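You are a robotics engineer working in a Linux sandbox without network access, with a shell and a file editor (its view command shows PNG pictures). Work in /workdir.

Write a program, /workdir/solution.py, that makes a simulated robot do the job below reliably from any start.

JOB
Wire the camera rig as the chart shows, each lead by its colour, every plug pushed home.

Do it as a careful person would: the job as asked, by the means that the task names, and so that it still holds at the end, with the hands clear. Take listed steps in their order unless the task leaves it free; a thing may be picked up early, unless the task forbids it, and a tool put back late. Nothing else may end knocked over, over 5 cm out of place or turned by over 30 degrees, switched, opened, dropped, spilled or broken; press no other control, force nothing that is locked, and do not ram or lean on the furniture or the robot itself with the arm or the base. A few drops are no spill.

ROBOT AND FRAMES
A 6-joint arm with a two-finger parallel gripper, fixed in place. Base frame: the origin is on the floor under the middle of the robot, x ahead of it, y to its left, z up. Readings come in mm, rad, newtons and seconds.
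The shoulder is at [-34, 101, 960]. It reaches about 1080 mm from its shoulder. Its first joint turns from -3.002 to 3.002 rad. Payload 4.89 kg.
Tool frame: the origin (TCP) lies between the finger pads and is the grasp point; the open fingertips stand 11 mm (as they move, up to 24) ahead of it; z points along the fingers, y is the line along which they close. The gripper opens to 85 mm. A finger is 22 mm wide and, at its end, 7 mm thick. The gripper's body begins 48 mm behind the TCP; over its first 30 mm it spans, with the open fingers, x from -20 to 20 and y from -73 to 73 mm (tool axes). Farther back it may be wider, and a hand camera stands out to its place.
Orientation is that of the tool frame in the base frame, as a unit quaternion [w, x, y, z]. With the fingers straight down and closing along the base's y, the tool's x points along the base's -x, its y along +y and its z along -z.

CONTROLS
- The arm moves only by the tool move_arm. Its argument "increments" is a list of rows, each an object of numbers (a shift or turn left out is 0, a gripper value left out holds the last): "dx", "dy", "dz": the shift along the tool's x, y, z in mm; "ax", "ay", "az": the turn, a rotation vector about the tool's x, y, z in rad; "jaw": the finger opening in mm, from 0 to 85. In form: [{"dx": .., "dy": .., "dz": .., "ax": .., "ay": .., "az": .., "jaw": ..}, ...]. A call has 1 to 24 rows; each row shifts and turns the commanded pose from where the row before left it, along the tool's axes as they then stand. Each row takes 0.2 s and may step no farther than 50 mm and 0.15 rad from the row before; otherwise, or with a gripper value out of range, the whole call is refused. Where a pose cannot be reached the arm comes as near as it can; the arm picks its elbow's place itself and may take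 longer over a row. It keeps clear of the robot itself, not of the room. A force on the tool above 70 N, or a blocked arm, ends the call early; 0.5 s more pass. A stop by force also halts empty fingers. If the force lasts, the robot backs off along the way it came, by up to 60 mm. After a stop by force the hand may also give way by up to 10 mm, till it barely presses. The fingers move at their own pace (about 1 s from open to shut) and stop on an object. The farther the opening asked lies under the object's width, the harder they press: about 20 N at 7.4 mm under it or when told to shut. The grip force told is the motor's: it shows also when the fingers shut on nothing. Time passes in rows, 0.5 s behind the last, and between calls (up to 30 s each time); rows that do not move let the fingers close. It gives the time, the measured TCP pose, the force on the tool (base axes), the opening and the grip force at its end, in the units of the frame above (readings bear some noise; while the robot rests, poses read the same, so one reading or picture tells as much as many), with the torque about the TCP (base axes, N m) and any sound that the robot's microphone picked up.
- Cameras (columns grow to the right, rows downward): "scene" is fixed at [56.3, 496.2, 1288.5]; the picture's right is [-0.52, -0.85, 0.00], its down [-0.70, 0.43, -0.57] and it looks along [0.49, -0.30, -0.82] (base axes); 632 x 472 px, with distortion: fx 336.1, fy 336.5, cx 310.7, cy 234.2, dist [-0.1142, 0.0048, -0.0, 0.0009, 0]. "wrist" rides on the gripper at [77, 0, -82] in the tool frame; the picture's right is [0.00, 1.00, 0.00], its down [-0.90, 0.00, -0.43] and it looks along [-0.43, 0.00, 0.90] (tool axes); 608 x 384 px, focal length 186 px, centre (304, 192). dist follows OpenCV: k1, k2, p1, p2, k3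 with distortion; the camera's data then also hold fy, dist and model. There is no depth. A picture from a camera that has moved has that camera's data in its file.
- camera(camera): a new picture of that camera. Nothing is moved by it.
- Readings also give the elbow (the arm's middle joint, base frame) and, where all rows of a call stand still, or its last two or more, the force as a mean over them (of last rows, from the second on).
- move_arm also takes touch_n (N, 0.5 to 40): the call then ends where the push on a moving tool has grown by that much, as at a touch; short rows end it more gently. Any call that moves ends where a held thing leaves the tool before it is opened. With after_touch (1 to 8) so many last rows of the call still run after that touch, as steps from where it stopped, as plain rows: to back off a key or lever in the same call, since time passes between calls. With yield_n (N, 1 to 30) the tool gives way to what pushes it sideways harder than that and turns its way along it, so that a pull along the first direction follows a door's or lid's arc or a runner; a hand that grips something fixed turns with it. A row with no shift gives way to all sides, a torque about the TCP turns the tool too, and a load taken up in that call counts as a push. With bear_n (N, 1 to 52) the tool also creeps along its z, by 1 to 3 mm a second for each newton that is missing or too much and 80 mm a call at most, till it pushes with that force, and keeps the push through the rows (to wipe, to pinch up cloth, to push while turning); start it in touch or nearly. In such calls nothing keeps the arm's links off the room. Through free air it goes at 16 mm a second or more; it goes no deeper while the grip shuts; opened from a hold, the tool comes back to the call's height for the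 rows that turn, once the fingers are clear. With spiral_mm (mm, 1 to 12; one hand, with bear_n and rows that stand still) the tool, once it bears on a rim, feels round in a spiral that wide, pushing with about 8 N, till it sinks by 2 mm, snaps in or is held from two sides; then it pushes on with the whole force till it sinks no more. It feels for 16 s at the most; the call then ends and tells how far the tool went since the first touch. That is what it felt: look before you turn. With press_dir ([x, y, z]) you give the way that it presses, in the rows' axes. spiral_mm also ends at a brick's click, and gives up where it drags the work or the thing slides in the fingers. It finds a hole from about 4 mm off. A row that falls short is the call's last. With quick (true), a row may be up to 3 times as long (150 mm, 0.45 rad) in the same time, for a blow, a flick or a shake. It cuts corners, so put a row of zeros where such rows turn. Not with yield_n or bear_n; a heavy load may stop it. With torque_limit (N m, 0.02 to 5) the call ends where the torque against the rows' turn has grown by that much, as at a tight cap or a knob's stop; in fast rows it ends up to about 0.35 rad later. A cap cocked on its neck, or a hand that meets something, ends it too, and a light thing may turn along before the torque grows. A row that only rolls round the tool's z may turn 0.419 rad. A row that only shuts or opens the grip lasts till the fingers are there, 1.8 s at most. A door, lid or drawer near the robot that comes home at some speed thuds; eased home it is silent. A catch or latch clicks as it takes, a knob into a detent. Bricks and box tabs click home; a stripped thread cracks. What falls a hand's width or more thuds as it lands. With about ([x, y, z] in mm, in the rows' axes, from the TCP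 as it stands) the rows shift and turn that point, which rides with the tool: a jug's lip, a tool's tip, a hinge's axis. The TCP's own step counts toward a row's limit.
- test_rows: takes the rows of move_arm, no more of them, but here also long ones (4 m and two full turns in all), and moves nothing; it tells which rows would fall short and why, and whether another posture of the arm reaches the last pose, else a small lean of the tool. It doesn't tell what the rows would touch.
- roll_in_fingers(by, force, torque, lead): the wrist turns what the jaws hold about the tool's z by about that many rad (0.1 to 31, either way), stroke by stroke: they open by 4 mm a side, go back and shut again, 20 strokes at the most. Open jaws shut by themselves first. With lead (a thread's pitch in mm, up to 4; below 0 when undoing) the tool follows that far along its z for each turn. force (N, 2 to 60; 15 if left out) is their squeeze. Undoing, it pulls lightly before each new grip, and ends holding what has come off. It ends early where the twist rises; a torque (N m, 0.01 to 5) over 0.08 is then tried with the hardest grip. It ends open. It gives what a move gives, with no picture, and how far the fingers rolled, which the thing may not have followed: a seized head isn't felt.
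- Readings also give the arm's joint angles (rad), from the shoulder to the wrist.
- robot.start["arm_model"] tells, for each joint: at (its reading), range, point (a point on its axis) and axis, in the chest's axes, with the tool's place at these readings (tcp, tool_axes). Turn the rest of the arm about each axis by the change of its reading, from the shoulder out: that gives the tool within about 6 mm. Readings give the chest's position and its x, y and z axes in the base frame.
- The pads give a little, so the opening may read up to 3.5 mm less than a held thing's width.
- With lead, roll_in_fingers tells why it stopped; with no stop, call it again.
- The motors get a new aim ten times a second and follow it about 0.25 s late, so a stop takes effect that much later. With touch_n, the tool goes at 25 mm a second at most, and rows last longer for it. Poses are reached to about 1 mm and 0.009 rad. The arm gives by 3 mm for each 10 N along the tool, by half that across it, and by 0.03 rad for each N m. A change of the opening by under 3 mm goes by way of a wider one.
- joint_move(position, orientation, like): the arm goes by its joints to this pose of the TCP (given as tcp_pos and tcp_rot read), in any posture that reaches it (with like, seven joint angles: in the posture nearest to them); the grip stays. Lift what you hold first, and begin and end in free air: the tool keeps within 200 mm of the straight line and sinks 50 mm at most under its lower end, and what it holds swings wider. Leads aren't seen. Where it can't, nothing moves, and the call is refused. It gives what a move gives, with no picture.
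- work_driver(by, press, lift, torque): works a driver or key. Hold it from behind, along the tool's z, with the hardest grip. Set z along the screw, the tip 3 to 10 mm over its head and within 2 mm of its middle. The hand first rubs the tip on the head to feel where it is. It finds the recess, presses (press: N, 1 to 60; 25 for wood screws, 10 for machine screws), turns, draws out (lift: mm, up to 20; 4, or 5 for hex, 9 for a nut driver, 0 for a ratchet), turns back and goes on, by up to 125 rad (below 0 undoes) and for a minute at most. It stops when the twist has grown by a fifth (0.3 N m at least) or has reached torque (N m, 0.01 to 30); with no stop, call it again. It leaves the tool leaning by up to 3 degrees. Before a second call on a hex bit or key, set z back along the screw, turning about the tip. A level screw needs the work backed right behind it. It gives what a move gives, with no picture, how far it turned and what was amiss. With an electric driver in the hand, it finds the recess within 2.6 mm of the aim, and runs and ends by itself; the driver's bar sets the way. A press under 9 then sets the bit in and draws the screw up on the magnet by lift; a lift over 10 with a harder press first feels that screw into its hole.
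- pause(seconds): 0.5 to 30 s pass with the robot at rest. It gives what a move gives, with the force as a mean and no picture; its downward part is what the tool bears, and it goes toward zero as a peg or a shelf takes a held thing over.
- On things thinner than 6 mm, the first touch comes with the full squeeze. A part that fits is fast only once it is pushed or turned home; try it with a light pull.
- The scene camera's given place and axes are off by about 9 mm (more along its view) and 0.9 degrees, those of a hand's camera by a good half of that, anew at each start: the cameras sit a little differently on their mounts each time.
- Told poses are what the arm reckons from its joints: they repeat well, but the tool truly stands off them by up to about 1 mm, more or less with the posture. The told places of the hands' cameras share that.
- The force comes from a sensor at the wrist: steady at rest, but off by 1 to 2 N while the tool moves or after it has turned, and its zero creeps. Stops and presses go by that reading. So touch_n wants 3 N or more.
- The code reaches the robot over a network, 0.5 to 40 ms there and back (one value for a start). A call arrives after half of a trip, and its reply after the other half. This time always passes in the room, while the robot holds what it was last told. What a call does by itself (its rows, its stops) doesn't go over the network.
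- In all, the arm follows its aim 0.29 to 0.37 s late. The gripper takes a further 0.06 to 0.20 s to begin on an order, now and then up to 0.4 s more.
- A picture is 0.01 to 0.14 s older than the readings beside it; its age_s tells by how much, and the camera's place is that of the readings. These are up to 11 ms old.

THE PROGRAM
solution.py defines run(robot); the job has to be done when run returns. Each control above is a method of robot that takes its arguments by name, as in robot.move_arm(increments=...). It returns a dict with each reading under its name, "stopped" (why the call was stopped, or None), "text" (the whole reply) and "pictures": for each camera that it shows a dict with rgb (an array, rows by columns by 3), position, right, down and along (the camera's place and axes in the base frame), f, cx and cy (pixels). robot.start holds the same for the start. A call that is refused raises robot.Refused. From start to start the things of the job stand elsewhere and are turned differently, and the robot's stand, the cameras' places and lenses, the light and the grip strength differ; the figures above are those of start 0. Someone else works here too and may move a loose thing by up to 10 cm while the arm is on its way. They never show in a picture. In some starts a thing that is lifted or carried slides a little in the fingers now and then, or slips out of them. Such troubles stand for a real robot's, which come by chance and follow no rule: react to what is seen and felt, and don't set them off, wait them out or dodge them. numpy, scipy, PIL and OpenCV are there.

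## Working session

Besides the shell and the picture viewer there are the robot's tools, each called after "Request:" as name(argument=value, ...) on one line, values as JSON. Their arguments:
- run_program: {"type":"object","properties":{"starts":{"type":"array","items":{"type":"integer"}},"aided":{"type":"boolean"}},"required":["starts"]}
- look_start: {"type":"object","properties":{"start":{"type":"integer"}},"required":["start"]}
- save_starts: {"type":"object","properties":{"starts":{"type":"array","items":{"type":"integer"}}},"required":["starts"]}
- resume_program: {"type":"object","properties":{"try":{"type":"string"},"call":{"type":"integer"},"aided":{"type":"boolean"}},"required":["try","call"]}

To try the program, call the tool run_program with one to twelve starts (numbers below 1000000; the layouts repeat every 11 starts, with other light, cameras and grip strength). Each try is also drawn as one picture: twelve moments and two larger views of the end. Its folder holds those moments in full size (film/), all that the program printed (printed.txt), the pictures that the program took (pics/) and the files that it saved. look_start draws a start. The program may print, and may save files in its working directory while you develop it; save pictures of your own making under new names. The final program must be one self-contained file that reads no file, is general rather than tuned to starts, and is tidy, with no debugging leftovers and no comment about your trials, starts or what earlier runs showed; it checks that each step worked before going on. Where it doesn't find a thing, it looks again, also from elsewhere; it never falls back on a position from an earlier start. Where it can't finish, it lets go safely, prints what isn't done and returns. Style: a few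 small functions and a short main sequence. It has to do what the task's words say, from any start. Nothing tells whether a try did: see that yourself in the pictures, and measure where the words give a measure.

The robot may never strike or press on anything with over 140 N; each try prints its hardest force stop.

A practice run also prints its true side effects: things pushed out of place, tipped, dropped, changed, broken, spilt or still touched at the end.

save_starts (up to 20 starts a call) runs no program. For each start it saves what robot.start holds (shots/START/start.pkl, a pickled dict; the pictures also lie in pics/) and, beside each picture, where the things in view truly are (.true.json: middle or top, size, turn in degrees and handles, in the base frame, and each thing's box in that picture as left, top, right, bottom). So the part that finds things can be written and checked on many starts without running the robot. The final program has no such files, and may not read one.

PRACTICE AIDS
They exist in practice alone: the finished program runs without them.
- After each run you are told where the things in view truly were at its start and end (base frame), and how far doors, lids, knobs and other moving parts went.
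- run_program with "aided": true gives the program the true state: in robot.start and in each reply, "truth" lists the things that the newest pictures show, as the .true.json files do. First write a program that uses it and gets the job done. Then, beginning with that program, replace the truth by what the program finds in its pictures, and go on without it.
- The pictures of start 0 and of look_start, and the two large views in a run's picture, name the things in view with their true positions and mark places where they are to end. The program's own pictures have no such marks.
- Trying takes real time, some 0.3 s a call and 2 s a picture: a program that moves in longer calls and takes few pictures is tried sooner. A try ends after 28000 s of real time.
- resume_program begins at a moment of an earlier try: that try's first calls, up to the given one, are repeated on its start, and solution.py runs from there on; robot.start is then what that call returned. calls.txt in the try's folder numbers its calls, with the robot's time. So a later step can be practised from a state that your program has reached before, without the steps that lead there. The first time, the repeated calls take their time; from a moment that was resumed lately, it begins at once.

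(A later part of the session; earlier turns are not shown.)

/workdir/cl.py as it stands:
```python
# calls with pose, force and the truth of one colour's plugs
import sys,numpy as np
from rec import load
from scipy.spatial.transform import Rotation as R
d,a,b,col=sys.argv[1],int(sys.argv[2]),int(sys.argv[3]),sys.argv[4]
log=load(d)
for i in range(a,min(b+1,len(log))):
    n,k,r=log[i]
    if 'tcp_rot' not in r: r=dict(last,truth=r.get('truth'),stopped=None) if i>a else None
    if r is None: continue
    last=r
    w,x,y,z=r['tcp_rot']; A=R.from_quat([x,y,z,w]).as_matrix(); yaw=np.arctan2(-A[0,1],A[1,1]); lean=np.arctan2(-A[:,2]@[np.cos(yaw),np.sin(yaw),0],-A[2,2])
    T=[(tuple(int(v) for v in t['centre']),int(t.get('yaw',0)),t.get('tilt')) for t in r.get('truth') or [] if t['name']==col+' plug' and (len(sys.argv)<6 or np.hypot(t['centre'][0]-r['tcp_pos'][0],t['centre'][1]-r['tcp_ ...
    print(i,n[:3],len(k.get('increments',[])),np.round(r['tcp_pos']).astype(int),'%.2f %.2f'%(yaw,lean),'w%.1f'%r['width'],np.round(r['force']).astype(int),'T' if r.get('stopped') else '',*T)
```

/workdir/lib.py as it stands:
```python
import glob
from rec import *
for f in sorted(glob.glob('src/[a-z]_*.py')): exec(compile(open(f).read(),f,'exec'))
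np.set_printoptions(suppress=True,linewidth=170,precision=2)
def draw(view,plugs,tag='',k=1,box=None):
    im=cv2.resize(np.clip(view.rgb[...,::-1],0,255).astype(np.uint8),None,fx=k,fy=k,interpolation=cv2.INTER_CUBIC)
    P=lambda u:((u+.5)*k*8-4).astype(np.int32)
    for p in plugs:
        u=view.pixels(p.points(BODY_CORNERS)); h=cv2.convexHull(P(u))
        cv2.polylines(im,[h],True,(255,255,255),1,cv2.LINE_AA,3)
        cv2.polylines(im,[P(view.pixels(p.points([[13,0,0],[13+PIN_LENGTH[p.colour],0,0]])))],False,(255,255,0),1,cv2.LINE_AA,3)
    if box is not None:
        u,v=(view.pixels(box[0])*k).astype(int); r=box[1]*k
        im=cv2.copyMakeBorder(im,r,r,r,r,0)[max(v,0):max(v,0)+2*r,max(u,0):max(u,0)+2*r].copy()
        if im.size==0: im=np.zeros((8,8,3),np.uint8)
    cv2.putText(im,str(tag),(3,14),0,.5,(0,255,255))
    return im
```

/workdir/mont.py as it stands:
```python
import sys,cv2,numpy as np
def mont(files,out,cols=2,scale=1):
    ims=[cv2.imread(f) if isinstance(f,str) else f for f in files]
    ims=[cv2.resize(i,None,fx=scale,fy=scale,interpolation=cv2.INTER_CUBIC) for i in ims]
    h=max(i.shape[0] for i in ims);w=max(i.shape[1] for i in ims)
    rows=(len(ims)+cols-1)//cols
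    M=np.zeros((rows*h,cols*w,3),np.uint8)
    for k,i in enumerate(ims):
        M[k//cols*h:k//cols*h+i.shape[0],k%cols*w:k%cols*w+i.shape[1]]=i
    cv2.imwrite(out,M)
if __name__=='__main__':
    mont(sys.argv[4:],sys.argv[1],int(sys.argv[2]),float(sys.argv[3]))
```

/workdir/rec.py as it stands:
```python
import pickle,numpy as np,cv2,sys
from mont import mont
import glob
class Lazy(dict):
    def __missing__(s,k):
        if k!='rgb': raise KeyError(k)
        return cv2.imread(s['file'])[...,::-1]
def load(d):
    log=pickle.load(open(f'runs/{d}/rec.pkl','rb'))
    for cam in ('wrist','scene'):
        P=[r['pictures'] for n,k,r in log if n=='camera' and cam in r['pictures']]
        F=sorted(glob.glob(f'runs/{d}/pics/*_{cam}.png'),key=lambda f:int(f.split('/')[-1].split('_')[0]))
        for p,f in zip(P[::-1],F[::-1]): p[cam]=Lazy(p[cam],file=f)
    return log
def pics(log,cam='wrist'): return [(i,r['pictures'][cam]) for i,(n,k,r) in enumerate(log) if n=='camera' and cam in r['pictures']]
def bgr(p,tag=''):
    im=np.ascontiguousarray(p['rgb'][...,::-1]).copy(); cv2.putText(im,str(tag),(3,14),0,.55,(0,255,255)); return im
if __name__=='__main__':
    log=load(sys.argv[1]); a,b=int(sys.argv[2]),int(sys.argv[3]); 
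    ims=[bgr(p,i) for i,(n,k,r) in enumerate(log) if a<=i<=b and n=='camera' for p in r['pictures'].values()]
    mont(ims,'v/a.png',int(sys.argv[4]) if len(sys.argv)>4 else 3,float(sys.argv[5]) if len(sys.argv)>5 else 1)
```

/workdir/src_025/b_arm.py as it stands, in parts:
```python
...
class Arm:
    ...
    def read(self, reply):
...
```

View /workdir/v/a.png

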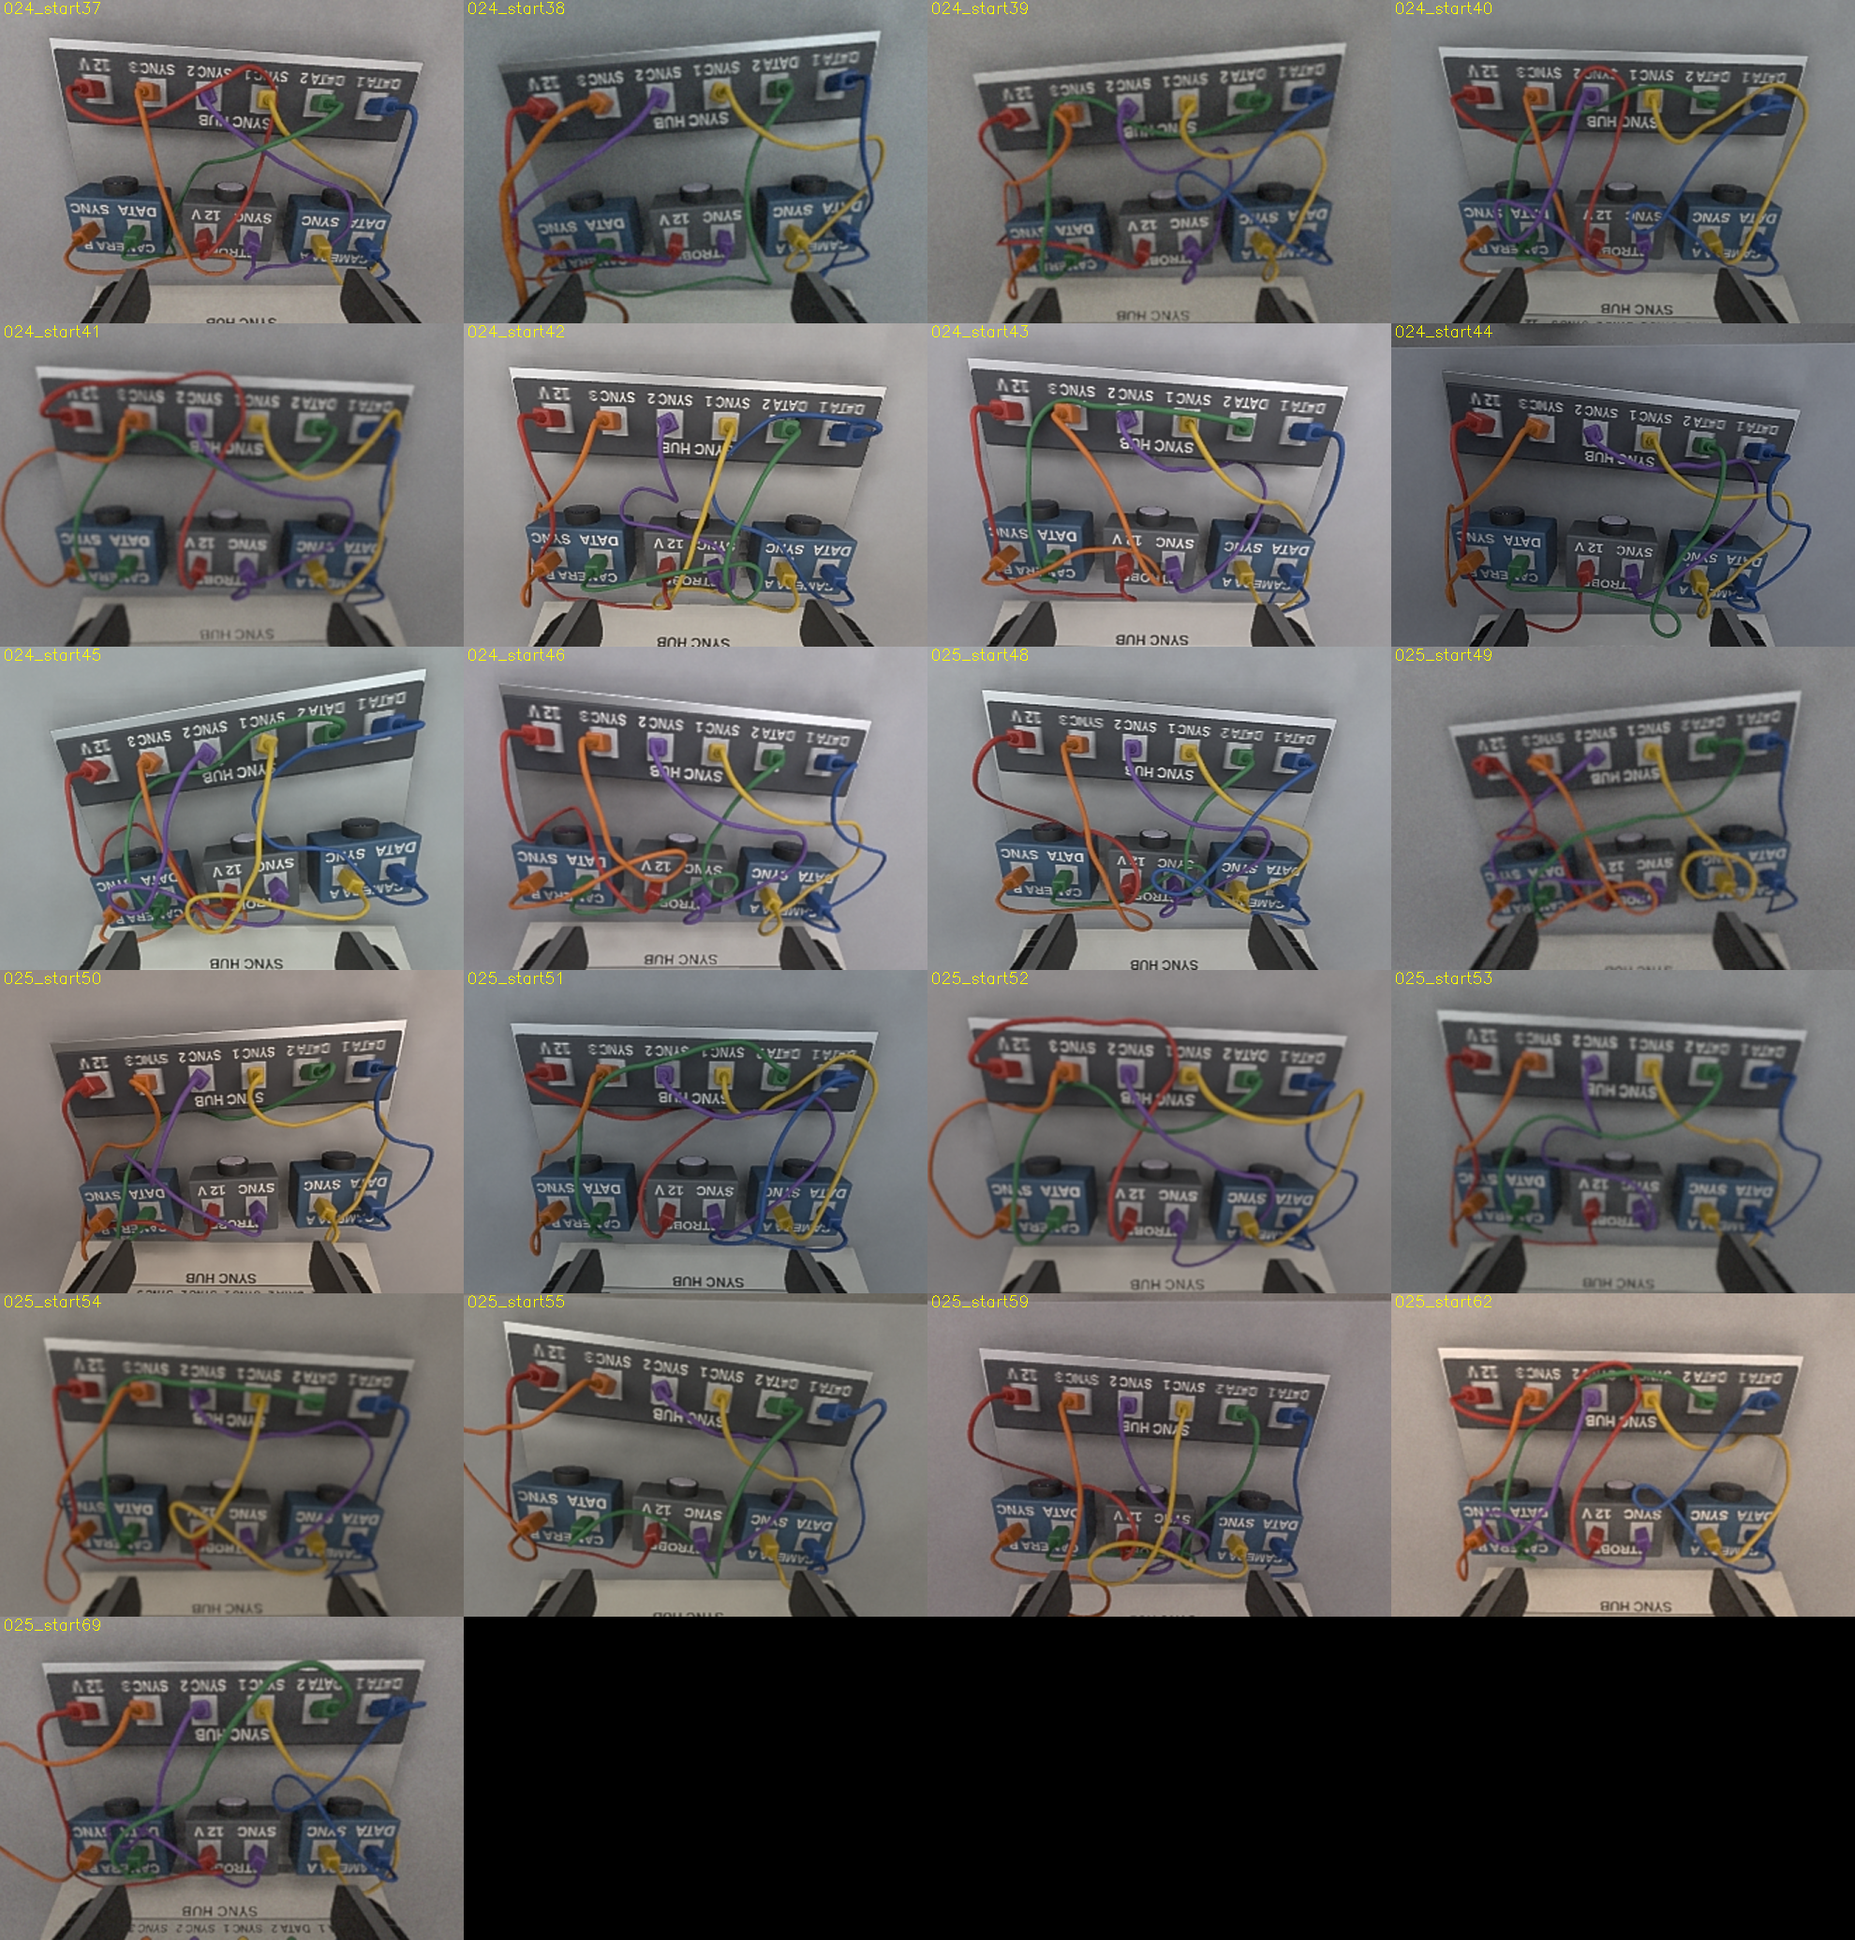

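```bash
cd /workdir; python cl.py 025_start58 1150 1184 purple | cut -c1-170; grep -H -E "pop|not standing|rig moved" runs/02[1-5]_*/log.txt | grep -v start58 | cut -c1-100; python rec.py 025_start58 1150 1180 3 1
```

```text
1150 mov 8 [772  76 970] -0.00 0.00 w85.2 [4 3 1]  ((828, 101, 816), 25, 1)
1151 cam 0 [772  76 970] -0.00 0.00 w85.2 [4 3 1]  ((828, 101, 816), 25, 1) ((838, -191, 747), -9, 90)
1152 mov 8 [ 773 -224  970] 0.01 -0.35 w85.2 [2 2 0]  ((828, 101, 816), 25, 1) ((838, -191, 747), -9, 90)
1153 cam 0 [ 773 -224  970] 0.01 -0.35 w85.2 [2 2 0]  ((828, 101, 816), 25, 1) ((838, -191, 747), -9, 90)
1154 mov 5 [ 772 -223  970] 0.00 0.15 w85.2 [4 2 1]  ((828, 101, 816), 25, 1) ((838, -191, 747), -9, 90)
1155 cam 0 [ 772 -223  970] 0.00 0.15 w85.2 [4 2 1]  ((828, 101, 816), 25, 1) ((838, -191, 747), -9, 90)
1156 mov 20 [ 889 -247  802] -1.72 -0.00 w22.4 [2 9 2]  ((828, 101, 816), 25, 1) ((838, -191, 747), -9, 90)
1157 cam 0 [ 889 -247  802] -1.72 -0.00 w22.4 [2 9 2]  ((828, 101, 816), 25, 1) ((838, -191, 747), -9, 90)
1158 mov 6 [ 771 -229  803] -1.72 -0.00 w22.4 [2 8 2]  ((828, 101, 816), 25, 1) ((838, -191, 747), -9, 90)
1159 cam 0 [ 771 -229  803] -1.72 -0.00 w22.4 [2 8 2]  ((828, 101, 816), 25, 1) ((838, -191, 747), -9, 90)
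1160 mov 24 [ 832 -191  820] 1.17 -0.00 w22.4 [ 4 -2 -1]  ((828, 101, 816), 25, 1) ((838, -191, 747), -9, 90)
1161 mov 4 [ 838 -188  797] 1.41 -0.00 w22.4 [ 4 -3  0]  ((828, 101, 816), 25, 1) ((838, -191, 747), -9, 90)
1162 cam 0 [ 838 -188  797] 1.41 -0.00 w22.4 [ 4 -3  0]  ((828, 101, 816), 25, 1) ((838, -191, 747), -9, 90)
1163 mov 1 [ 838 -188  783] 1.41 -0.00 w22.4 [ 4 -3 -1]  ((828, 101, 816), 25, 1) ((838, -191, 747), -9, 90)
1164 mov 4 [ 837 -188  767] 1.41 -0.00 w22.4 [0 0 1]  ((828, 101, 816), 25, 1) ((838, -191, 747), -9, 90)
1165 mov 1 [ 837 -188  767] 1.41 -0.00 w14.0 [0 0 1]  ((828, 101, 816), 25, 1) ((837, -191, 747), -9, 90)
1166 cam 0 [ 837 -188  767] 1.41 -0.00 w14.0 [0 0 1]  ((828, 101, 816), 25, 1) ((837, -191, 747), -9, 90)
1167 mov 23 [607 -58 777] 1.71 -0.01 w14.0 [0 0 0]  ((793, 112, 816), -13, 1) ((608, -62, 757), 9, 90)
1168 mov 3 [607 -59 774] 1.71 -0.01 w14.0 [ 0 -1  1] T ((793, 112, 816), -13, 1) ((608, -62, 755), 9, 90)
1169 mov 1 [607 -59 774] 1.71 -0.00 w18.0 [0 0 0]  ((793, 112, 816), -13, 1) ((607, -66, 751), -3, 94)
1170 mov 15 [606 -48 773] 1.71 0.52 w18.0 [ 1 -1  0] T ((793, 112, 816), -13, 1) ((606, -69, 754), -6, 99)
1171 mov 1 [604 -49 773] 1.71 0.51 w31.2 [-5 -6  3]  ((793, 112, 816), -13, 1) ((605, -64, 747), -23, 88)
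1172 mov 5 [603 -34 850] 1.71 0.51 w32.0 [1 0 0]  ((793, 112, 816), -13, 1) ((611, -67, 748), -22, 88)
1173 mov 19 [ 774 -224  970] -0.00 0.16 w22.8 [0 6 2]  ((793, 112, 816), -13, 1) ((611, -67, 748), -22, 88)
1174 mov 2 [ 772 -224  970] -0.00 0.16 w85.2 [-1  6  2]  ((793, 112, 816), -13, 1) ((611, -67, 748), -22, 88)
1175 cam 0 [ 772 -224  970] -0.00 0.16 w85.2 [-1  6  2]  ((793, 112, 816), -13, 1) ((611, -67, 748), -22, 88)
1176 mov 5 [ 773 -224  971] 0.00 -0.35 w85.2 [-3  5  1]  ((793, 112, 816), -13, 1) ((611, -67, 748), -22, 88)
1177 cam 0 [ 773 -224  971] 0.00 -0.35 w85.2 [-3  5  1]  ((793, 112, 816), -13, 1)
1178 mov 8 [770  76 970] 0.00 0.01 w85.2 [-2  5  2]  ((793, 112, 816), -13, 1)
1179 cam 0 [770  76 970] 0.00 0.01 w85.2 [-2  5  2]  ((793, 112, 816), -13, 1) ((611, -67, 748), -22, 88)
1180 mov 8 [772 376 970] 0.00 -0.34 w85.2 [-3  5  2]  ((793, 112, 816), -13, 1) ((611, -67, 748), -22, 88)
1181 cam 0 [772 376 970] 0.00 -0.34 w85.2 [-3  5  2]  ((793, 112, 816), -13, 1)
1182 mov 5 [772 376 970] 0.00 0.15 w85.2 [-1  6  2]  ((793, 112, 816), -13, 1)
1183 cam 0 [772 376 970] 0.00 0.15 w85.2 [-1  6  2]  ((793, 112, 816), -13, 1)
1184 mov 10 [811 308 802] 0.39 0.00 w23.2 [-1  4  2]  ((793, 112, 816), -13, 1)
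runs/021_start33/log.txt:   [180] HEARD pop
runs/021_start33/log.txt:   [383] HEARD pop
runs/021_start36/log.txt:   [212] HEARD pop
runs/024_start37/log.txt:   [254] HEARD pop
runs/024_start39/log.txt:   [207] HEARD pop
runs/024_start43/log.txt:   [118] HEARD pop
runs/024_start43/log.txt:   [551] HEARD pop
runs/024_start47/log.txt:   [546] HEARD pop
runs/025_start48/log.txt:   [528] HEARD pop
runs/025_start48/log.txt:   [545] HEARD pop
runs/025_start49/log.txt:   [697] HEARD pop
runs/025_start49/log.txt:   [706] HEARD pop
runs/025_start49/log.txt:   [726] HEARD pop, snap
runs/025_start49/log.txt:   in 4 yaw 1.57 pop, snap depth 14.6 sank 6.7 [ 1.  -1.2] 14.0
runs/025_start49/log.txt:   not standing green 1
runs/025_start49/log.txt:   not standing red 5
runs/025_start55/log.txt:   [187] HEARD pop
runs/025_start69/log.txt:   [211] HEARD pop
runs/025_start69/log.txt:   [306] HEARD pop
runs/025_start69/log.txt:   [347] HEARD pop
runs/025_start69/log.txt:   not standing red 9
runs/025_start69/log.txt:   [368] HEARD pop
```

View /workdir/v/a.png

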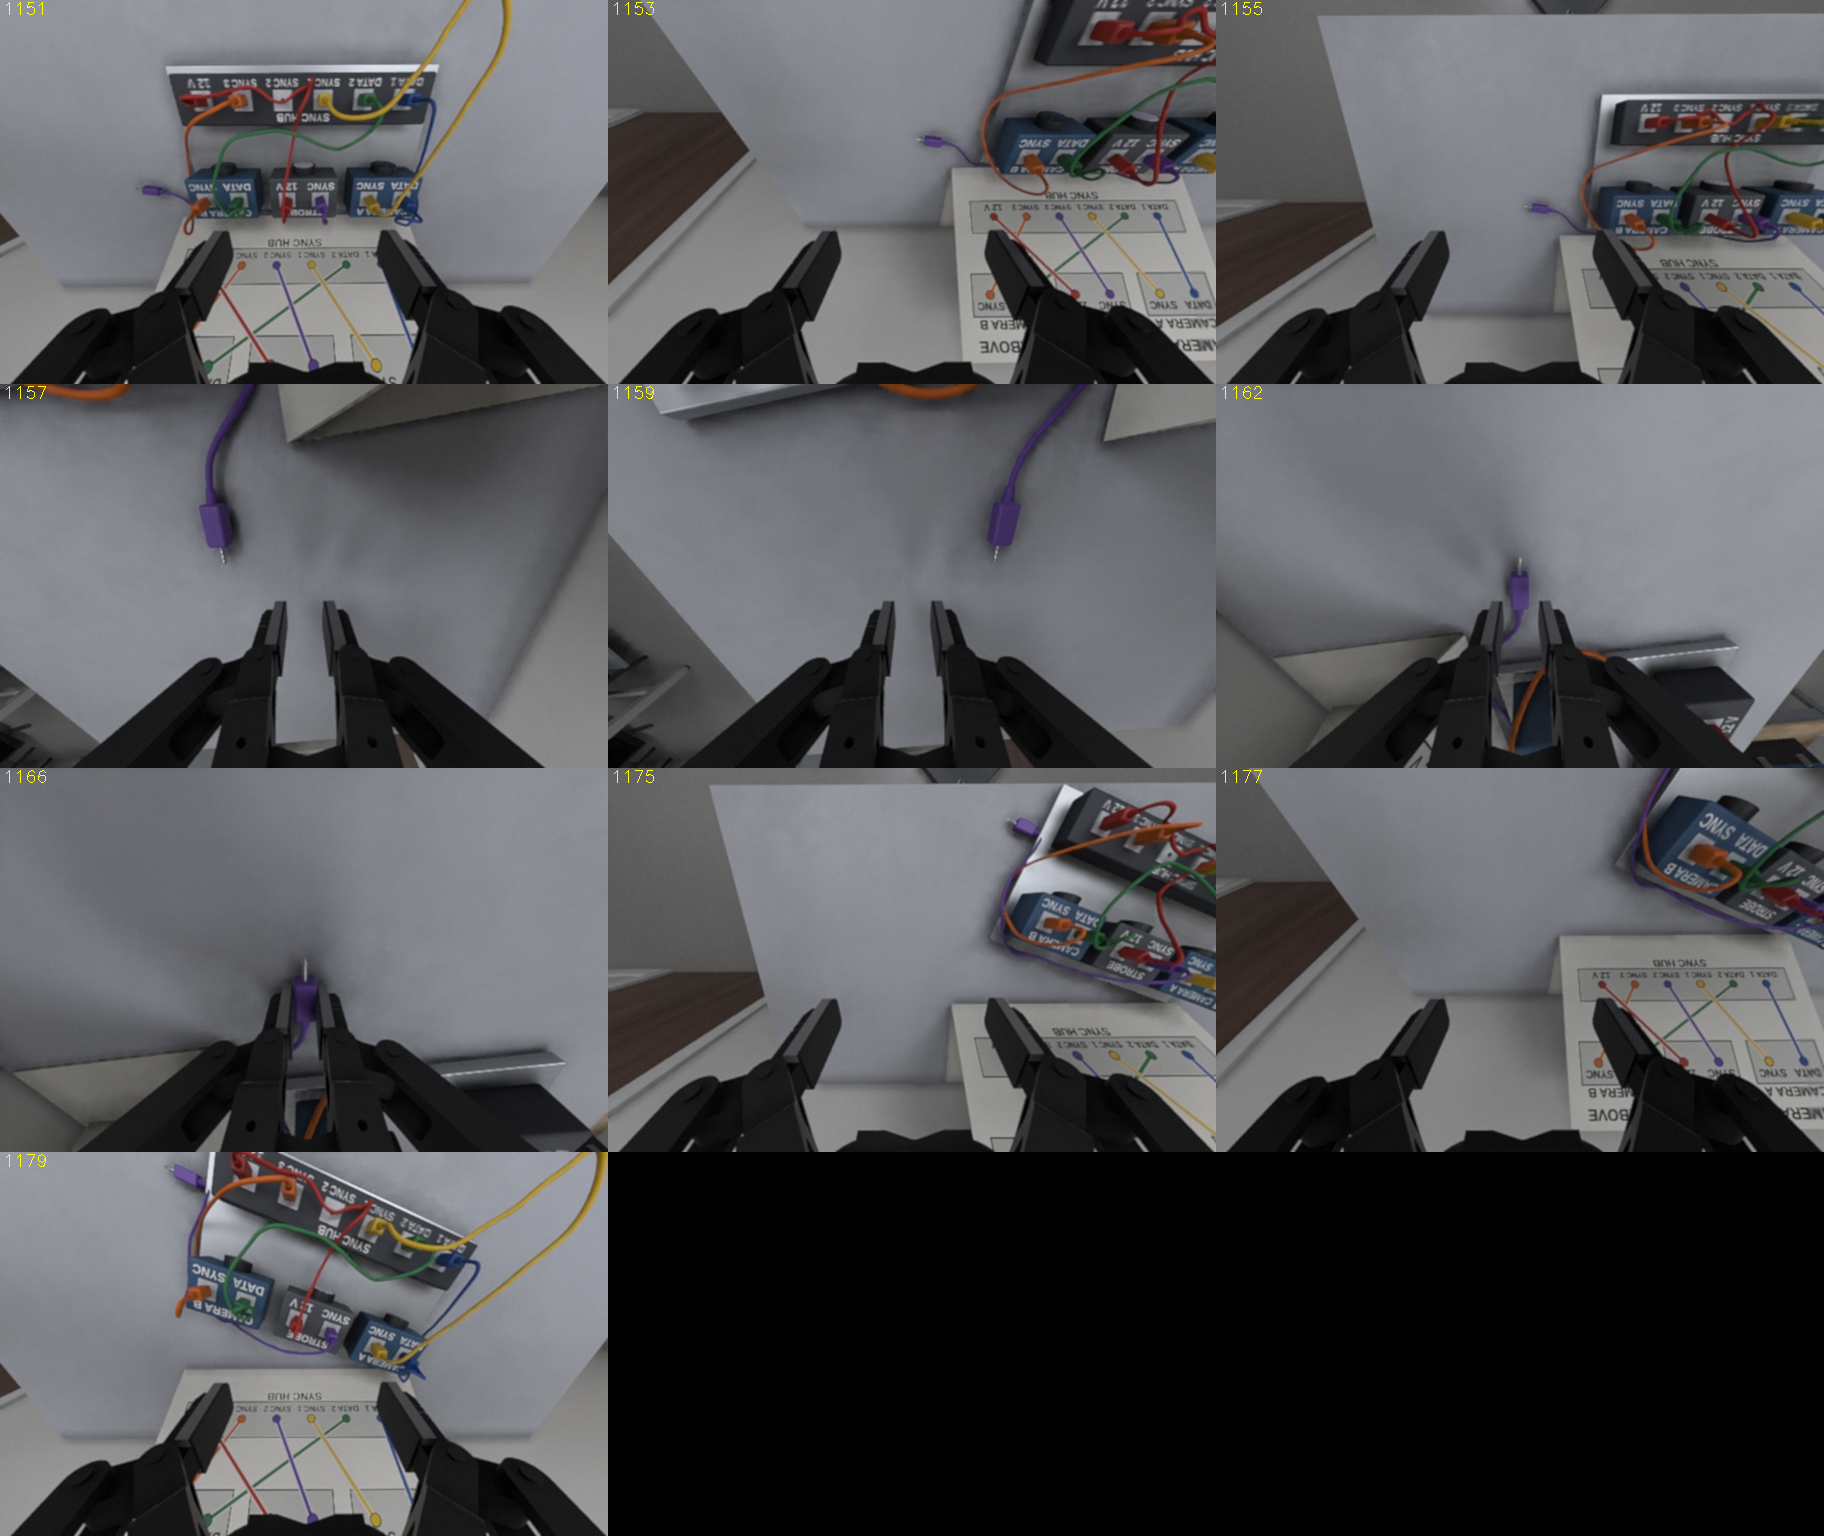

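```bash
cd /workdir; grep -l "rig moved" runs/*/log.txt; ls runs/025_start58 | head -20; python - <<'E'
import re,glob,numpy as np
from rec import load
D=[]
for f in sorted(glob.glob('runs/02[1-5]_*/log.txt')):
    t=open(f).read()
    for st in re.split(r'\n(?=\[\d+\])',t)[1:]:
        n=eval(st[st.index('s [')+2:st.index('\n')] if '\n' in st else '[]')
        a=re.search(r'seen (\w+) \[\s*(\S+)\s+(\S+)',st); b=re.search(r'shift \((\w+), \[(\S+), (\S+)\]',st)
        if a and b:
            s={'blue':6,'yellow':7,'purple':8,'red':9,'green':10,'orange':11}[a[1]]
            if s in n: D.append((round(np.hypot(float(a[2])-float(b[2]),float(a[3])-float(b[3]))),f[5:16],st[:6].strip()))
D.sort(); print(len(D),np.percentile([d[0] for d in D],[50,75,90,95])); print(D[-14:])
for d in sorted(glob.glob('runs/0[12]*/rec.pkl')):
    try: log=load(d.split('/')[1])
    except Exception: continue
    P={}
    for i,(n,k,r) in enumerate(log):
        for t in r.get('truth') or []:
            if 'plug' not in t['name'] and 'lead' not in t['name'] and 'cable' not in t['name']: P.setdefault(t['name'],[]).append(t['centre'][:2])
    print(d[5:16],{k[:9]:int(np.ptp(v,axis=0).max()) for k,v in P.items() if np.ptp(v,axis=0).max()>1},end='; ')
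E
```

```text
runs/014_start13/log.txt
calls.txt
film
film.png
log.txt
pics
printed.txt
rec.pkl
solution.py
108 [ 41.    52.   110.2  132.15]
[(99, '025_start51', '[262]'), (99, '025_start62', '[282]'), (109, '021_start29', '[249]'), (113, '025_start58', '[934]'), (116, '025_start59', '[186]'), (123, '024_start41', '[271]'), (125, '021_start26', '[292]'), (125, '025_start69', '[399]'), (136, '024_start37', '[281]'), (138, '025_start48', '[181]'), (152, '025_start52', '[262]'), (198, '024_start38', '[336]'), (265, '025_start58', '[1156]'), (271, '025_start49', '[740]')]
012_start0/ {}; 012_start1/ {}; 012_start4/ {}; 012_start7/ {}; 014_start13 {}; 014_start14 {}; 014_start16 {}; 014_start17 {}; 014_start19 {}; 014_start20 {}; 014_start21 {}; 015_start22 {}; 015_start24 {}; 015_start25 {}; 015_start27 {}; 015_start28 {}; 015_start31 {}; 019_start23 {}; 019_start26 {}; 019_start29 {}; 019_start30 {}; 019_start32 {}; 019_start35 {}; 019_start36 {}; 021_start26 {}; 021_start29 {}; 021_start33 {}; 021_start36 {}; 022_start26 {}; 022_start29 {}; 022_start33 {}; 022_start36 {}; 023_start26 {}; 023_start27 {}; 023_start29 {}; 023_start30 {}; 023_start33 {}; 023_start36 {}; 024_start37 {}; 024_start38 {}; 024_start39 {}; 024_start40 {}; 024_start41 {}; 024_start42 {}; 024_start43 {}; 024_start44 {}; 024_start45 {}; 024_start46 {}; 025_start48 {}; 025_start49 {}; 025_start50 {}; 025_start51 {}; 025_start52 {}; 025_start53 {}; 025_start54 {}; 025_start55 {}; 025_start58 {}; 025_start59 {}; 025_start62 {}; 025_start69 {}; 
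```

```bash
cd /workdir; grep -n -B6 -A6 "rig moved" runs/014_start13/log.txt | cut -c1-150 | head -50; python - <<'E'
from rec import load
log=load('025_start58')
print([t['name'] for t in log[0][2]['truth']])
print(log[211][2]['text'])
print({k:v for k,v in log[211][2].items() if k not in('text','truth','pictures')})
for i in (587,588,660,661): print(i,log[i][1].keys(),log[i][2].get('heard'),log[i][2]['force'],log[i][2]['text'][:300])
E
cat runs/025_start58/printed.txt | tail -20 | cut -c1-300; cat replay.py; cat exp.py | head -60
```

```text
70-   again [ 0.2 -1.9 -0.1] 1.00
71-   again [ 3.6 -1.4  0. ] 1.00
72-   again [ 0.5 -1.7  0. ] 1.00
73-   blade 0.01/0.04 0.01/0.90
74-   square True
75-   in 6 yaw 0.00 snap depth 9.4 sank 9.3 [-1.8 -0.9] 14.0
76:   rig moved [612.5  22.1 781.7  -0.1]
77-cal [616.4  71.6 783.8  -0.1   7.8   2.4   5.4  -0.    0.    0. ] [7, 7, 6, 7, 5, 6] 0.39891540938204395
78-[280] 491s [0, 1, 6, 10]
79-   r17 r28 o5 o18 y1 y1 p-44 p-44
80-   seen red [ 734.5 -211.2  746.9 -174.    -0.2   -2. ] m0.836 1.00
81-   lean None
82-   crowd 0.00 0.00
['blue lead', 'blue plug', 'blue plug', 'green lead', 'green plug', 'green plug', 'yellow lead', 'yellow plug', 'yellow plug', 'purple lead', 'purple plug', 'purple plug', 'orange lead', 'orange plug', 'orange plug', 'red lead']
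clock: 389.7
tcp_pos: [676.2, 50.7, 816.0]
tcp_rot: [0.408, -0.002, 0.913, 0.001]
force: [1.2, 1.1, 2.1]
mean force: [0.37, 0.4, 9.46]
ft_torque: [0.02, 0.13, -0.02]
width: 14.0
grasp_force: 40.9
joint angles: [-0.195, 0.689, 0.0, 2.246, 3.765, 1.424, -0.133]
elbow: [327.1, -46.0, 1288.0]
joints allow a turn about the tool's z of: [3.142, -2.793]
the tool went since the first touch: [-2.6, 0.1, -5.9]
chest position: [-0.2, 0.1, 960.0]
chest axes: [[1.0, 0.0, 0.0], [0.0, 1.0, 0.0], [0.0, 0.0, 1.0]]
heard: snap
stopped in row 3: it sank and bears again, or is held from two sides; the commanded pose is now the measured one
{'stopped': 'stopped in row 3: it sank and bears again, or is held from two sides; the commanded pose is now the measured one', 'clock': 389.7, 'tcp_pos': [676.2, 50.7, 816.0], 'tcp_rot': [0.408, -0.002, 0.913, 0.001], 'force': [1.2, 1.1, 2.1], 'mean force': [0.37, 0.4, 9.46], 'ft_torque': [0.02, 0.13, -0.02], 'width': 14.0, 'grasp_force': 40.9, 'joint angles': [-0.195, 0.689, 0.0, 2.246, 3.765, 1.424, -0.133], 'elbow': [327.1, -46.0, 1288.0], "joints allow a turn about the tool's z of": [3.142, -2.793], 'the tool went since the first touch': [-2.6, 0.1, -5.9], 'chest position': [-0.2, 0.1, 960.0], 'chest axes': [[1.0, 0.0, 0.0], [0.0, 1.0, 0.0], [0.0, 0.0, 1.0]], 'heard': 'snap', 'stopped in row 3': 'it sank and bears again, or is held from two sides; the commanded pose is now the measured one'}
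587 dict_keys(['increments']) pop [-0.2, 0.1, -1.0] clock: 1165.8
tcp_pos: [809.6, 108.2, 854.7]
tcp_rot: [0.334, 0.179, 0.923, -0.066]
force: [-0.2, 0.1, -1.0]
ft_torque: [-0.04, -0.07, -0.03]
width: 14.4
grasp_force: 40.9
joint angles: [0.054, 0.721, 0.0, 1.716, 3.082, 1.847, 0.344]
elbow: [339.9, 21.9, 1279.0]
joints allow a turn about the tool's 
588 dict_keys(['increments']) pop [0.9, -1.4, -0.7] clock: 1171.3
tcp_pos: [750.3, 130.4, 1331.6]
tcp_rot: [0.27, -0.04, 0.962, 0.013]
force: [0.9, -1.4, -0.7]
ft_torque: [0.24, 0.09, 0.12]
width: 14.0
grasp_force: 41.2
joint angles: [-0.026, 0.239, 0.0, 1.038, 1.824, 1.511, -0.093]
elbow: [161.0, 4.0, 1373.0]
joints allow a turn about the tool's z o
660 dict_keys(['increments', 'touch_n']) pop [0.2, 1.3, -0.5] clock: 1315.1
tcp_pos: [637.1, 51.8, 826.2]
tcp_rot: [0.404, -0.001, 0.915, -0.001]
force: [0.2, 1.3, -0.5]
ft_torque: [-0.07, -0.02, -0.1]
width: 14.0
grasp_force: 40.4
joint angles: [-0.211, 0.632, 0.0, 2.358, 3.812, 1.417, -0.145]
elbow: [307.0, -45.9, 1303.1]
joints allow a turn about the tool's
661 dict_keys(['increments', 'touch_n']) None [-2.4, 1.1, 5.0] clock: 1319.0
tcp_pos: [683.7, 25.6, 828.2]
tcp_rot: [0.404, 0.001, 0.915, -0.004]
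force: [-2.4, 1.1, 5.0]
ft_torque: [-0.02, -0.1, 0.01]
width: 14.0
grasp_force: 40.5
joint angles: [-0.244, 0.653, 0.0, 2.234, 3.702, 1.398, -0.168]
elbow: [312.0, -56.1, 1298.0]
joints allow a turn about the tool's z
Not done, still to be connected: red, orange, yellow, green, blue, purple
# rebuilds scene + views from a recorded run
from lib import *
import re
def views_of(log,idx,mount): return [View(log[i][2]['pictures']['wrist'],mount) for i in idx]
def setup(d):
    log=load(d); P=[i for i,p in pics(log)]
    t=open(f'runs/{d}/log.txt').read()
    steps=[int(m) for m in re.findall(r'^\[(\d+)\]',t,re.M)]
    import io,contextlib
    o=0
    while guess_rig(views_of(log,P[o:o+1],np.zeros(6))[0]) is None: o+=1
    v=views_of(log,P[o:o+6],np.zeros(6))
    with contextlib.redirect_stdout(io.StringIO()):
        rig,mount=fit_rig_and_mount(v,guess_rig(v[0]),np.zeros(6))
    v=views_of(log,P[o:o+11],mount); scene=Scene(rig,v)
    scene.wiring={'blue':(6,0),'yellow':(7,2),'purple':(8,3),'red':(9,5),'green':(10,1),'orange':(11,4)}
    return log,P,steps,mount,scene
def ortho(scene,views,res=1.0,z=3):
    xs=scene.front+np.arange(470,-10,-res); ys=scene.middle+np.arange(560,-560,-res)
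    g=np.stack(np.broadcast_arrays(xs[:,None],ys[None],scene.table+z),-1)
    out=np.zeros(g.shape,np.float32); best=np.full(g.shape[:2],1e9)
    for v in views:
        px=v.pixels(g).astype(np.float32); im=cv2.remap(v.rgb*scene.gain,px,None,cv2.INTER_CUBIC)
        ok=(px[...,0]>0)&(px[...,0]<607)&(px[...,1]>0)&(px[...,1]<383)&(cv2.remap(cv2.erode(v.rgb.max(2),np.ones((5,5))),px,None,1)>0)
        c=np.abs(g[...,1]-v.place[1])+.01*np.abs(px[...,1]-120)+(px[...,1]>235)*150
        u=ok&(c<best); out[u]=im[u]; best[u]=c[u]
    return np.clip(out[...,::-1]*1.25,0,255).astype(np.uint8)
if __name__=='__main__':
    ims=[]
    for a in sys.argv[1:]:
        d,sel=a.split(':',1); log,P,steps,mount,scene=setup(d)
        for s in eval('steps[%s]'%sel) if ':' in sel else [steps[int(k)] for k in sel.split(',')]:
            v=views_of(log,[i for i in P if i<s][-5:],mount); im=ortho(scene,v,1.4); cv2.putText(im,d+' '+str(s),(3,14),0,.55,(0,255,255)); ims.append(im)
    mont(ims,'v/a.png',2,1)
def run(robot):
    np.set_printoptions(suppress=True, precision=1, linewidth=200)
    arm, setbacks = Arm(robot), Setbacks()
    scene = set_up(arm)
    done = []
    for k in range(5):
        leads = survey(arm, scene)
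        print("[%d] %.0fs" % (len(REC.log), arm.reply["clock"]), sorted(scene.plugged))
        print("   edges", {c: (round(scene.edge_distance(leads.points[c]).min()) if len(leads.points[c]) else None, len(leads.plugs[c])) for c in done})
        if k == 4: break
        colour = min((c for c in HUES if c not in done), key=lambda c: leads.covered[c])
        done.append(colour)
        print("   start over", colour)
        try:
            spread_out(arm, scene, leads, colour, setbacks)
        except Mishap as m:
            print("   mishap", m); pass
```

```bash
cd /workdir; sed -n '1,3p;198,213p' runs/025_start58/calls.txt | cut -c1-150; cat ed.py mk.sh lib.py; python cl.py 025_start69 292 303 yellow 60| cut -c1-120;  python cl.py 025_start49 497 510 blue 60| cut -c1-120; python cl.py 024_start43 536 548 orange 60| cut -c1-120
```

```text
1 1.6 s move_arm
2 1.6 s camera
3 4.7 s move_arm
198 360.8 s move_arm
199 365.0 s move_arm
200 365.0 s camera
201 368.2 s move_arm
202 368.2 s camera
203 369.3 s move_arm
204 371.0 s move_arm
205 372.0 s move_arm
206 373.8 s move_arm
207 375.2 s move_arm
208 381.5 s move_arm
209 384.8 s move_arm
210 384.8 s camera
211 389.7 s move_arm
212 390.7 s move_arm
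213 392.3 s move_arm
def sub(f,a,b,n=1):
    s=open('src/'+f).read(); assert s.count(a)==n,(f,a,s.count(a)); open('src/'+f,'w').write(s.replace(a,b))
def span(f,a,b,new):
    s=open('src/'+f).read(); i=s.index(a); j=s.index(b,i+1); open('src/'+f,'w').write(s[:i]+new+s[j:])
cat src/[a-z]_*.py src/dev.py > solution.py; python3 -m pyflakes solution.py 2>/dev/null | grep -v "REC\|traceback\|'time'\|redefinition"; python3 -c "import ast;ast.parse(open('solution.py').read())"; date
import glob
from rec import *
for f in sorted(glob.glob('src/[a-z]_*.py')): exec(compile(open(f).read(),f,'exec'))
np.set_printoptions(suppress=True,linewidth=170,precision=2)
def draw(view,plugs,tag='',k=1,box=None):
    im=cv2.resize(np.clip(view.rgb[...,::-1],0,255).astype(np.uint8),None,fx=k,fy=k,interpolation=cv2.INTER_CUBIC)
    P=lambda u:((u+.5)*k*8-4).astype(np.int32)
    for p in plugs:
        u=view.pixels(p.points(BODY_CORNERS)); h=cv2.convexHull(P(u))
        cv2.polylines(im,[h],True,(255,255,255),1,cv2.LINE_AA,3)
        cv2.polylines(im,[P(view.pixels(p.points([[13,0,0],[13+PIN_LENGTH[p.colour],0,0]])))],False,(255,255,0),1,cv2.LINE_AA,3)
    if box is not None:
        u,v=(view.pixels(box[0])*k).astype(int); r=box[1]*k
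        im=cv2.copyMakeBorder(im,r,r,r,r,0)[max(v,0):max(v,0)+2*r,max(u,0):max(u,0)+2*r].copy()
        if im.size==0: im=np.zeros((8,8,3),np.uint8)
    cv2.putText(im,str(tag),(3,14),0,.5,(0,255,255))
    return im
292 mov 13 [679 102 860] 0.01 -0.65 w14.1 [ 1 -1  2]  ((697, 102, 841), -90, 3)
293 cam 0 [679 102 860] 0.01 -0.65 w14.1 [ 1 -1  2]  ((697, 102, 841), -90, 3)
294 mov 2 [693 102 839] 0.01 -0.65 w14.1 [-1 -2  2]  ((711, 102, 819), -90, 3)
295 mov 6 [694 101 829] 0.01 -0.66 w14.1 [0 0 1] T ((712, 101, 809), -90, 3)
296 mov 2 [679 116 838] 0.01 -0.65 w14.1 [0 0 0]  ((697, 116, 818), -90, 3)
297 mov 6 [679 116 829] 0.01 -0.66 w14.1 [0 0 1] T ((697, 116, 809), -90, 3)
298 mov 4 [680 102 833] 0.01 -0.66 w14.1 [0 0 1]  ((698, 102, 814), -90, 3)
299 mov 24 [690  83 830] 0.00 -0.66 w14.1 [0 0 0]  ((709, 83, 810), -90, 3)
300 mov 11 [679 102 830] 0.00 -0.66 w14.1 [1 0 0]  ((697, 102, 811), -90, 3)
301 cam 0 [679 102 830] 0.00 -0.66 w14.1 [1 0 0]  ((697, 102, 811), -90, 3)
302 mov 3 [678 102 815] 0.01 -0.73 w14.1 [1 0 2] T ((698, 102, 797), -90, 2)
303 mov 1 [678 102 814] 0.01 -0.73 w17.6 [1 0 0]  ((698, 102, 798), -85, 2)
497 mov 24 [ 630  414 1009] 0.17 -0.60 w14.0 [ 3  1 -5]  ((648, 417, 990), 10, 3)
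498 mov 24 [665 339 933] -1.17 -0.64 w14.0 [ 2  0 -4]  ((673, 322, 915), -67, 1)
499 mov 9 [674 322 875] -1.49 -0.65 w14.0 [ 2  0 -3]  ((676, 302, 857), -85, 1)
500 cam 0 [674 322 875] -1.49 -0.65 w14.0 [ 2  0 -3]  ((676, 302, 858), -85, 1)
501 mov 2 [688 322 855] -1.50 -0.65 w14.0 [ 2  0 -3]  ((690, 303, 837), -85, 1)
502 mov 6 [688 321 845] -1.49 -0.65 w14.0 [0 0 2] T ((690, 302, 827), -85, 1)
503 mov 2 [673 335 854] -1.49 -0.65 w14.0 [0 0 0]  ((675, 316, 837), -85, 1)
504 mov 6 [673 335 845] -1.50 -0.65 w14.0 [0 0 1] T ((675, 316, 827), -85, 1)
505 mov 4 [673 321 849] -1.49 -0.65 w14.0 [0 0 1]  ((675, 302, 832), -85, 1)
506 mov 24 [686 302 846] -1.49 -0.65 w14.0 [-1  0  0]  ((688, 283, 828), -85, 1)
507 mov 11 [674 321 846] -1.49 -0.65 w14.0 [1 0 0]  ((676, 302, 828), -85, 1)
508 cam 0 [674 321 846] -1.49 -0.65 w14.0 [1 0 0]  ((676, 302, 828), -85, 1)
509 mov 3 [673 325 837] -1.44 -0.66 w14.0 [-7 -2 12]  ((676, 305, 820), -83, 5)
510 mov 1 [673 325 837] -1.44 -0.66 w17.6 [0 0 0]  ((676, 305, 820), -84, 5)
536 mov 24 [ 806 -128  962] -0.17 -0.71 w14.0 [-4  0 -4]  ((825, -131, 942), -10, 6)
537 mov 12 [819 -90 877] 0.33 -0.77 w14.0 [-3 -2 -5]  ((838, -84, 859), 19, 2)
538 cam 0 [819 -90 877] 0.33 -0.77 w14.0 [-3 -2 -5]  ((838, -84, 859), 19, 2)
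539 mov 2 [833 -91 857] 0.33 -0.77 w14.0 [-4 -2 -5]  ((852, -84, 838), 19, 2)
540 mov 6 [833 -90 848] 0.33 -0.77 w14.0 [0 0 2] T ((852, -84, 829), 19, 2)
541 mov 2 [820 -75 856] 0.33 -0.77 w14.0 [ 0 -1 -1]  ((839, -69, 837), 19, 2)
542 mov 6 [820 -76 848] 0.33 -0.77 w14.0 [0 0 2] T ((839, -70, 829), 19, 2)
543 mov 4 [818 -90 853] 0.33 -0.77 w14.0 [0 0 0]  ((838, -84, 834), 19, 2)
544 mov 24 [ 830 -110  849] 0.33 -0.77 w14.0 [0 0 0]  ((849, -103, 830), 19, 2)
545 mov 11 [819 -90 850] 0.33 -0.77 w14.0 [0 0 0]  ((838, -84, 831), 19, 2)
546 cam 0 [819 -90 850] 0.33 -0.77 w14.0 [0 0 0]  ((838, -84, 831), 19, 2)
547 mov 3 [818 -90 835] 0.35 -0.82 w14.0 [1 0 2] T ((838, -83, 817), 20, 0)
548 mov 1 [818 -90 834] 0.35 -0.82 w17.5 [0 0 1]  ((838, -82, 817), 20, 2)
```

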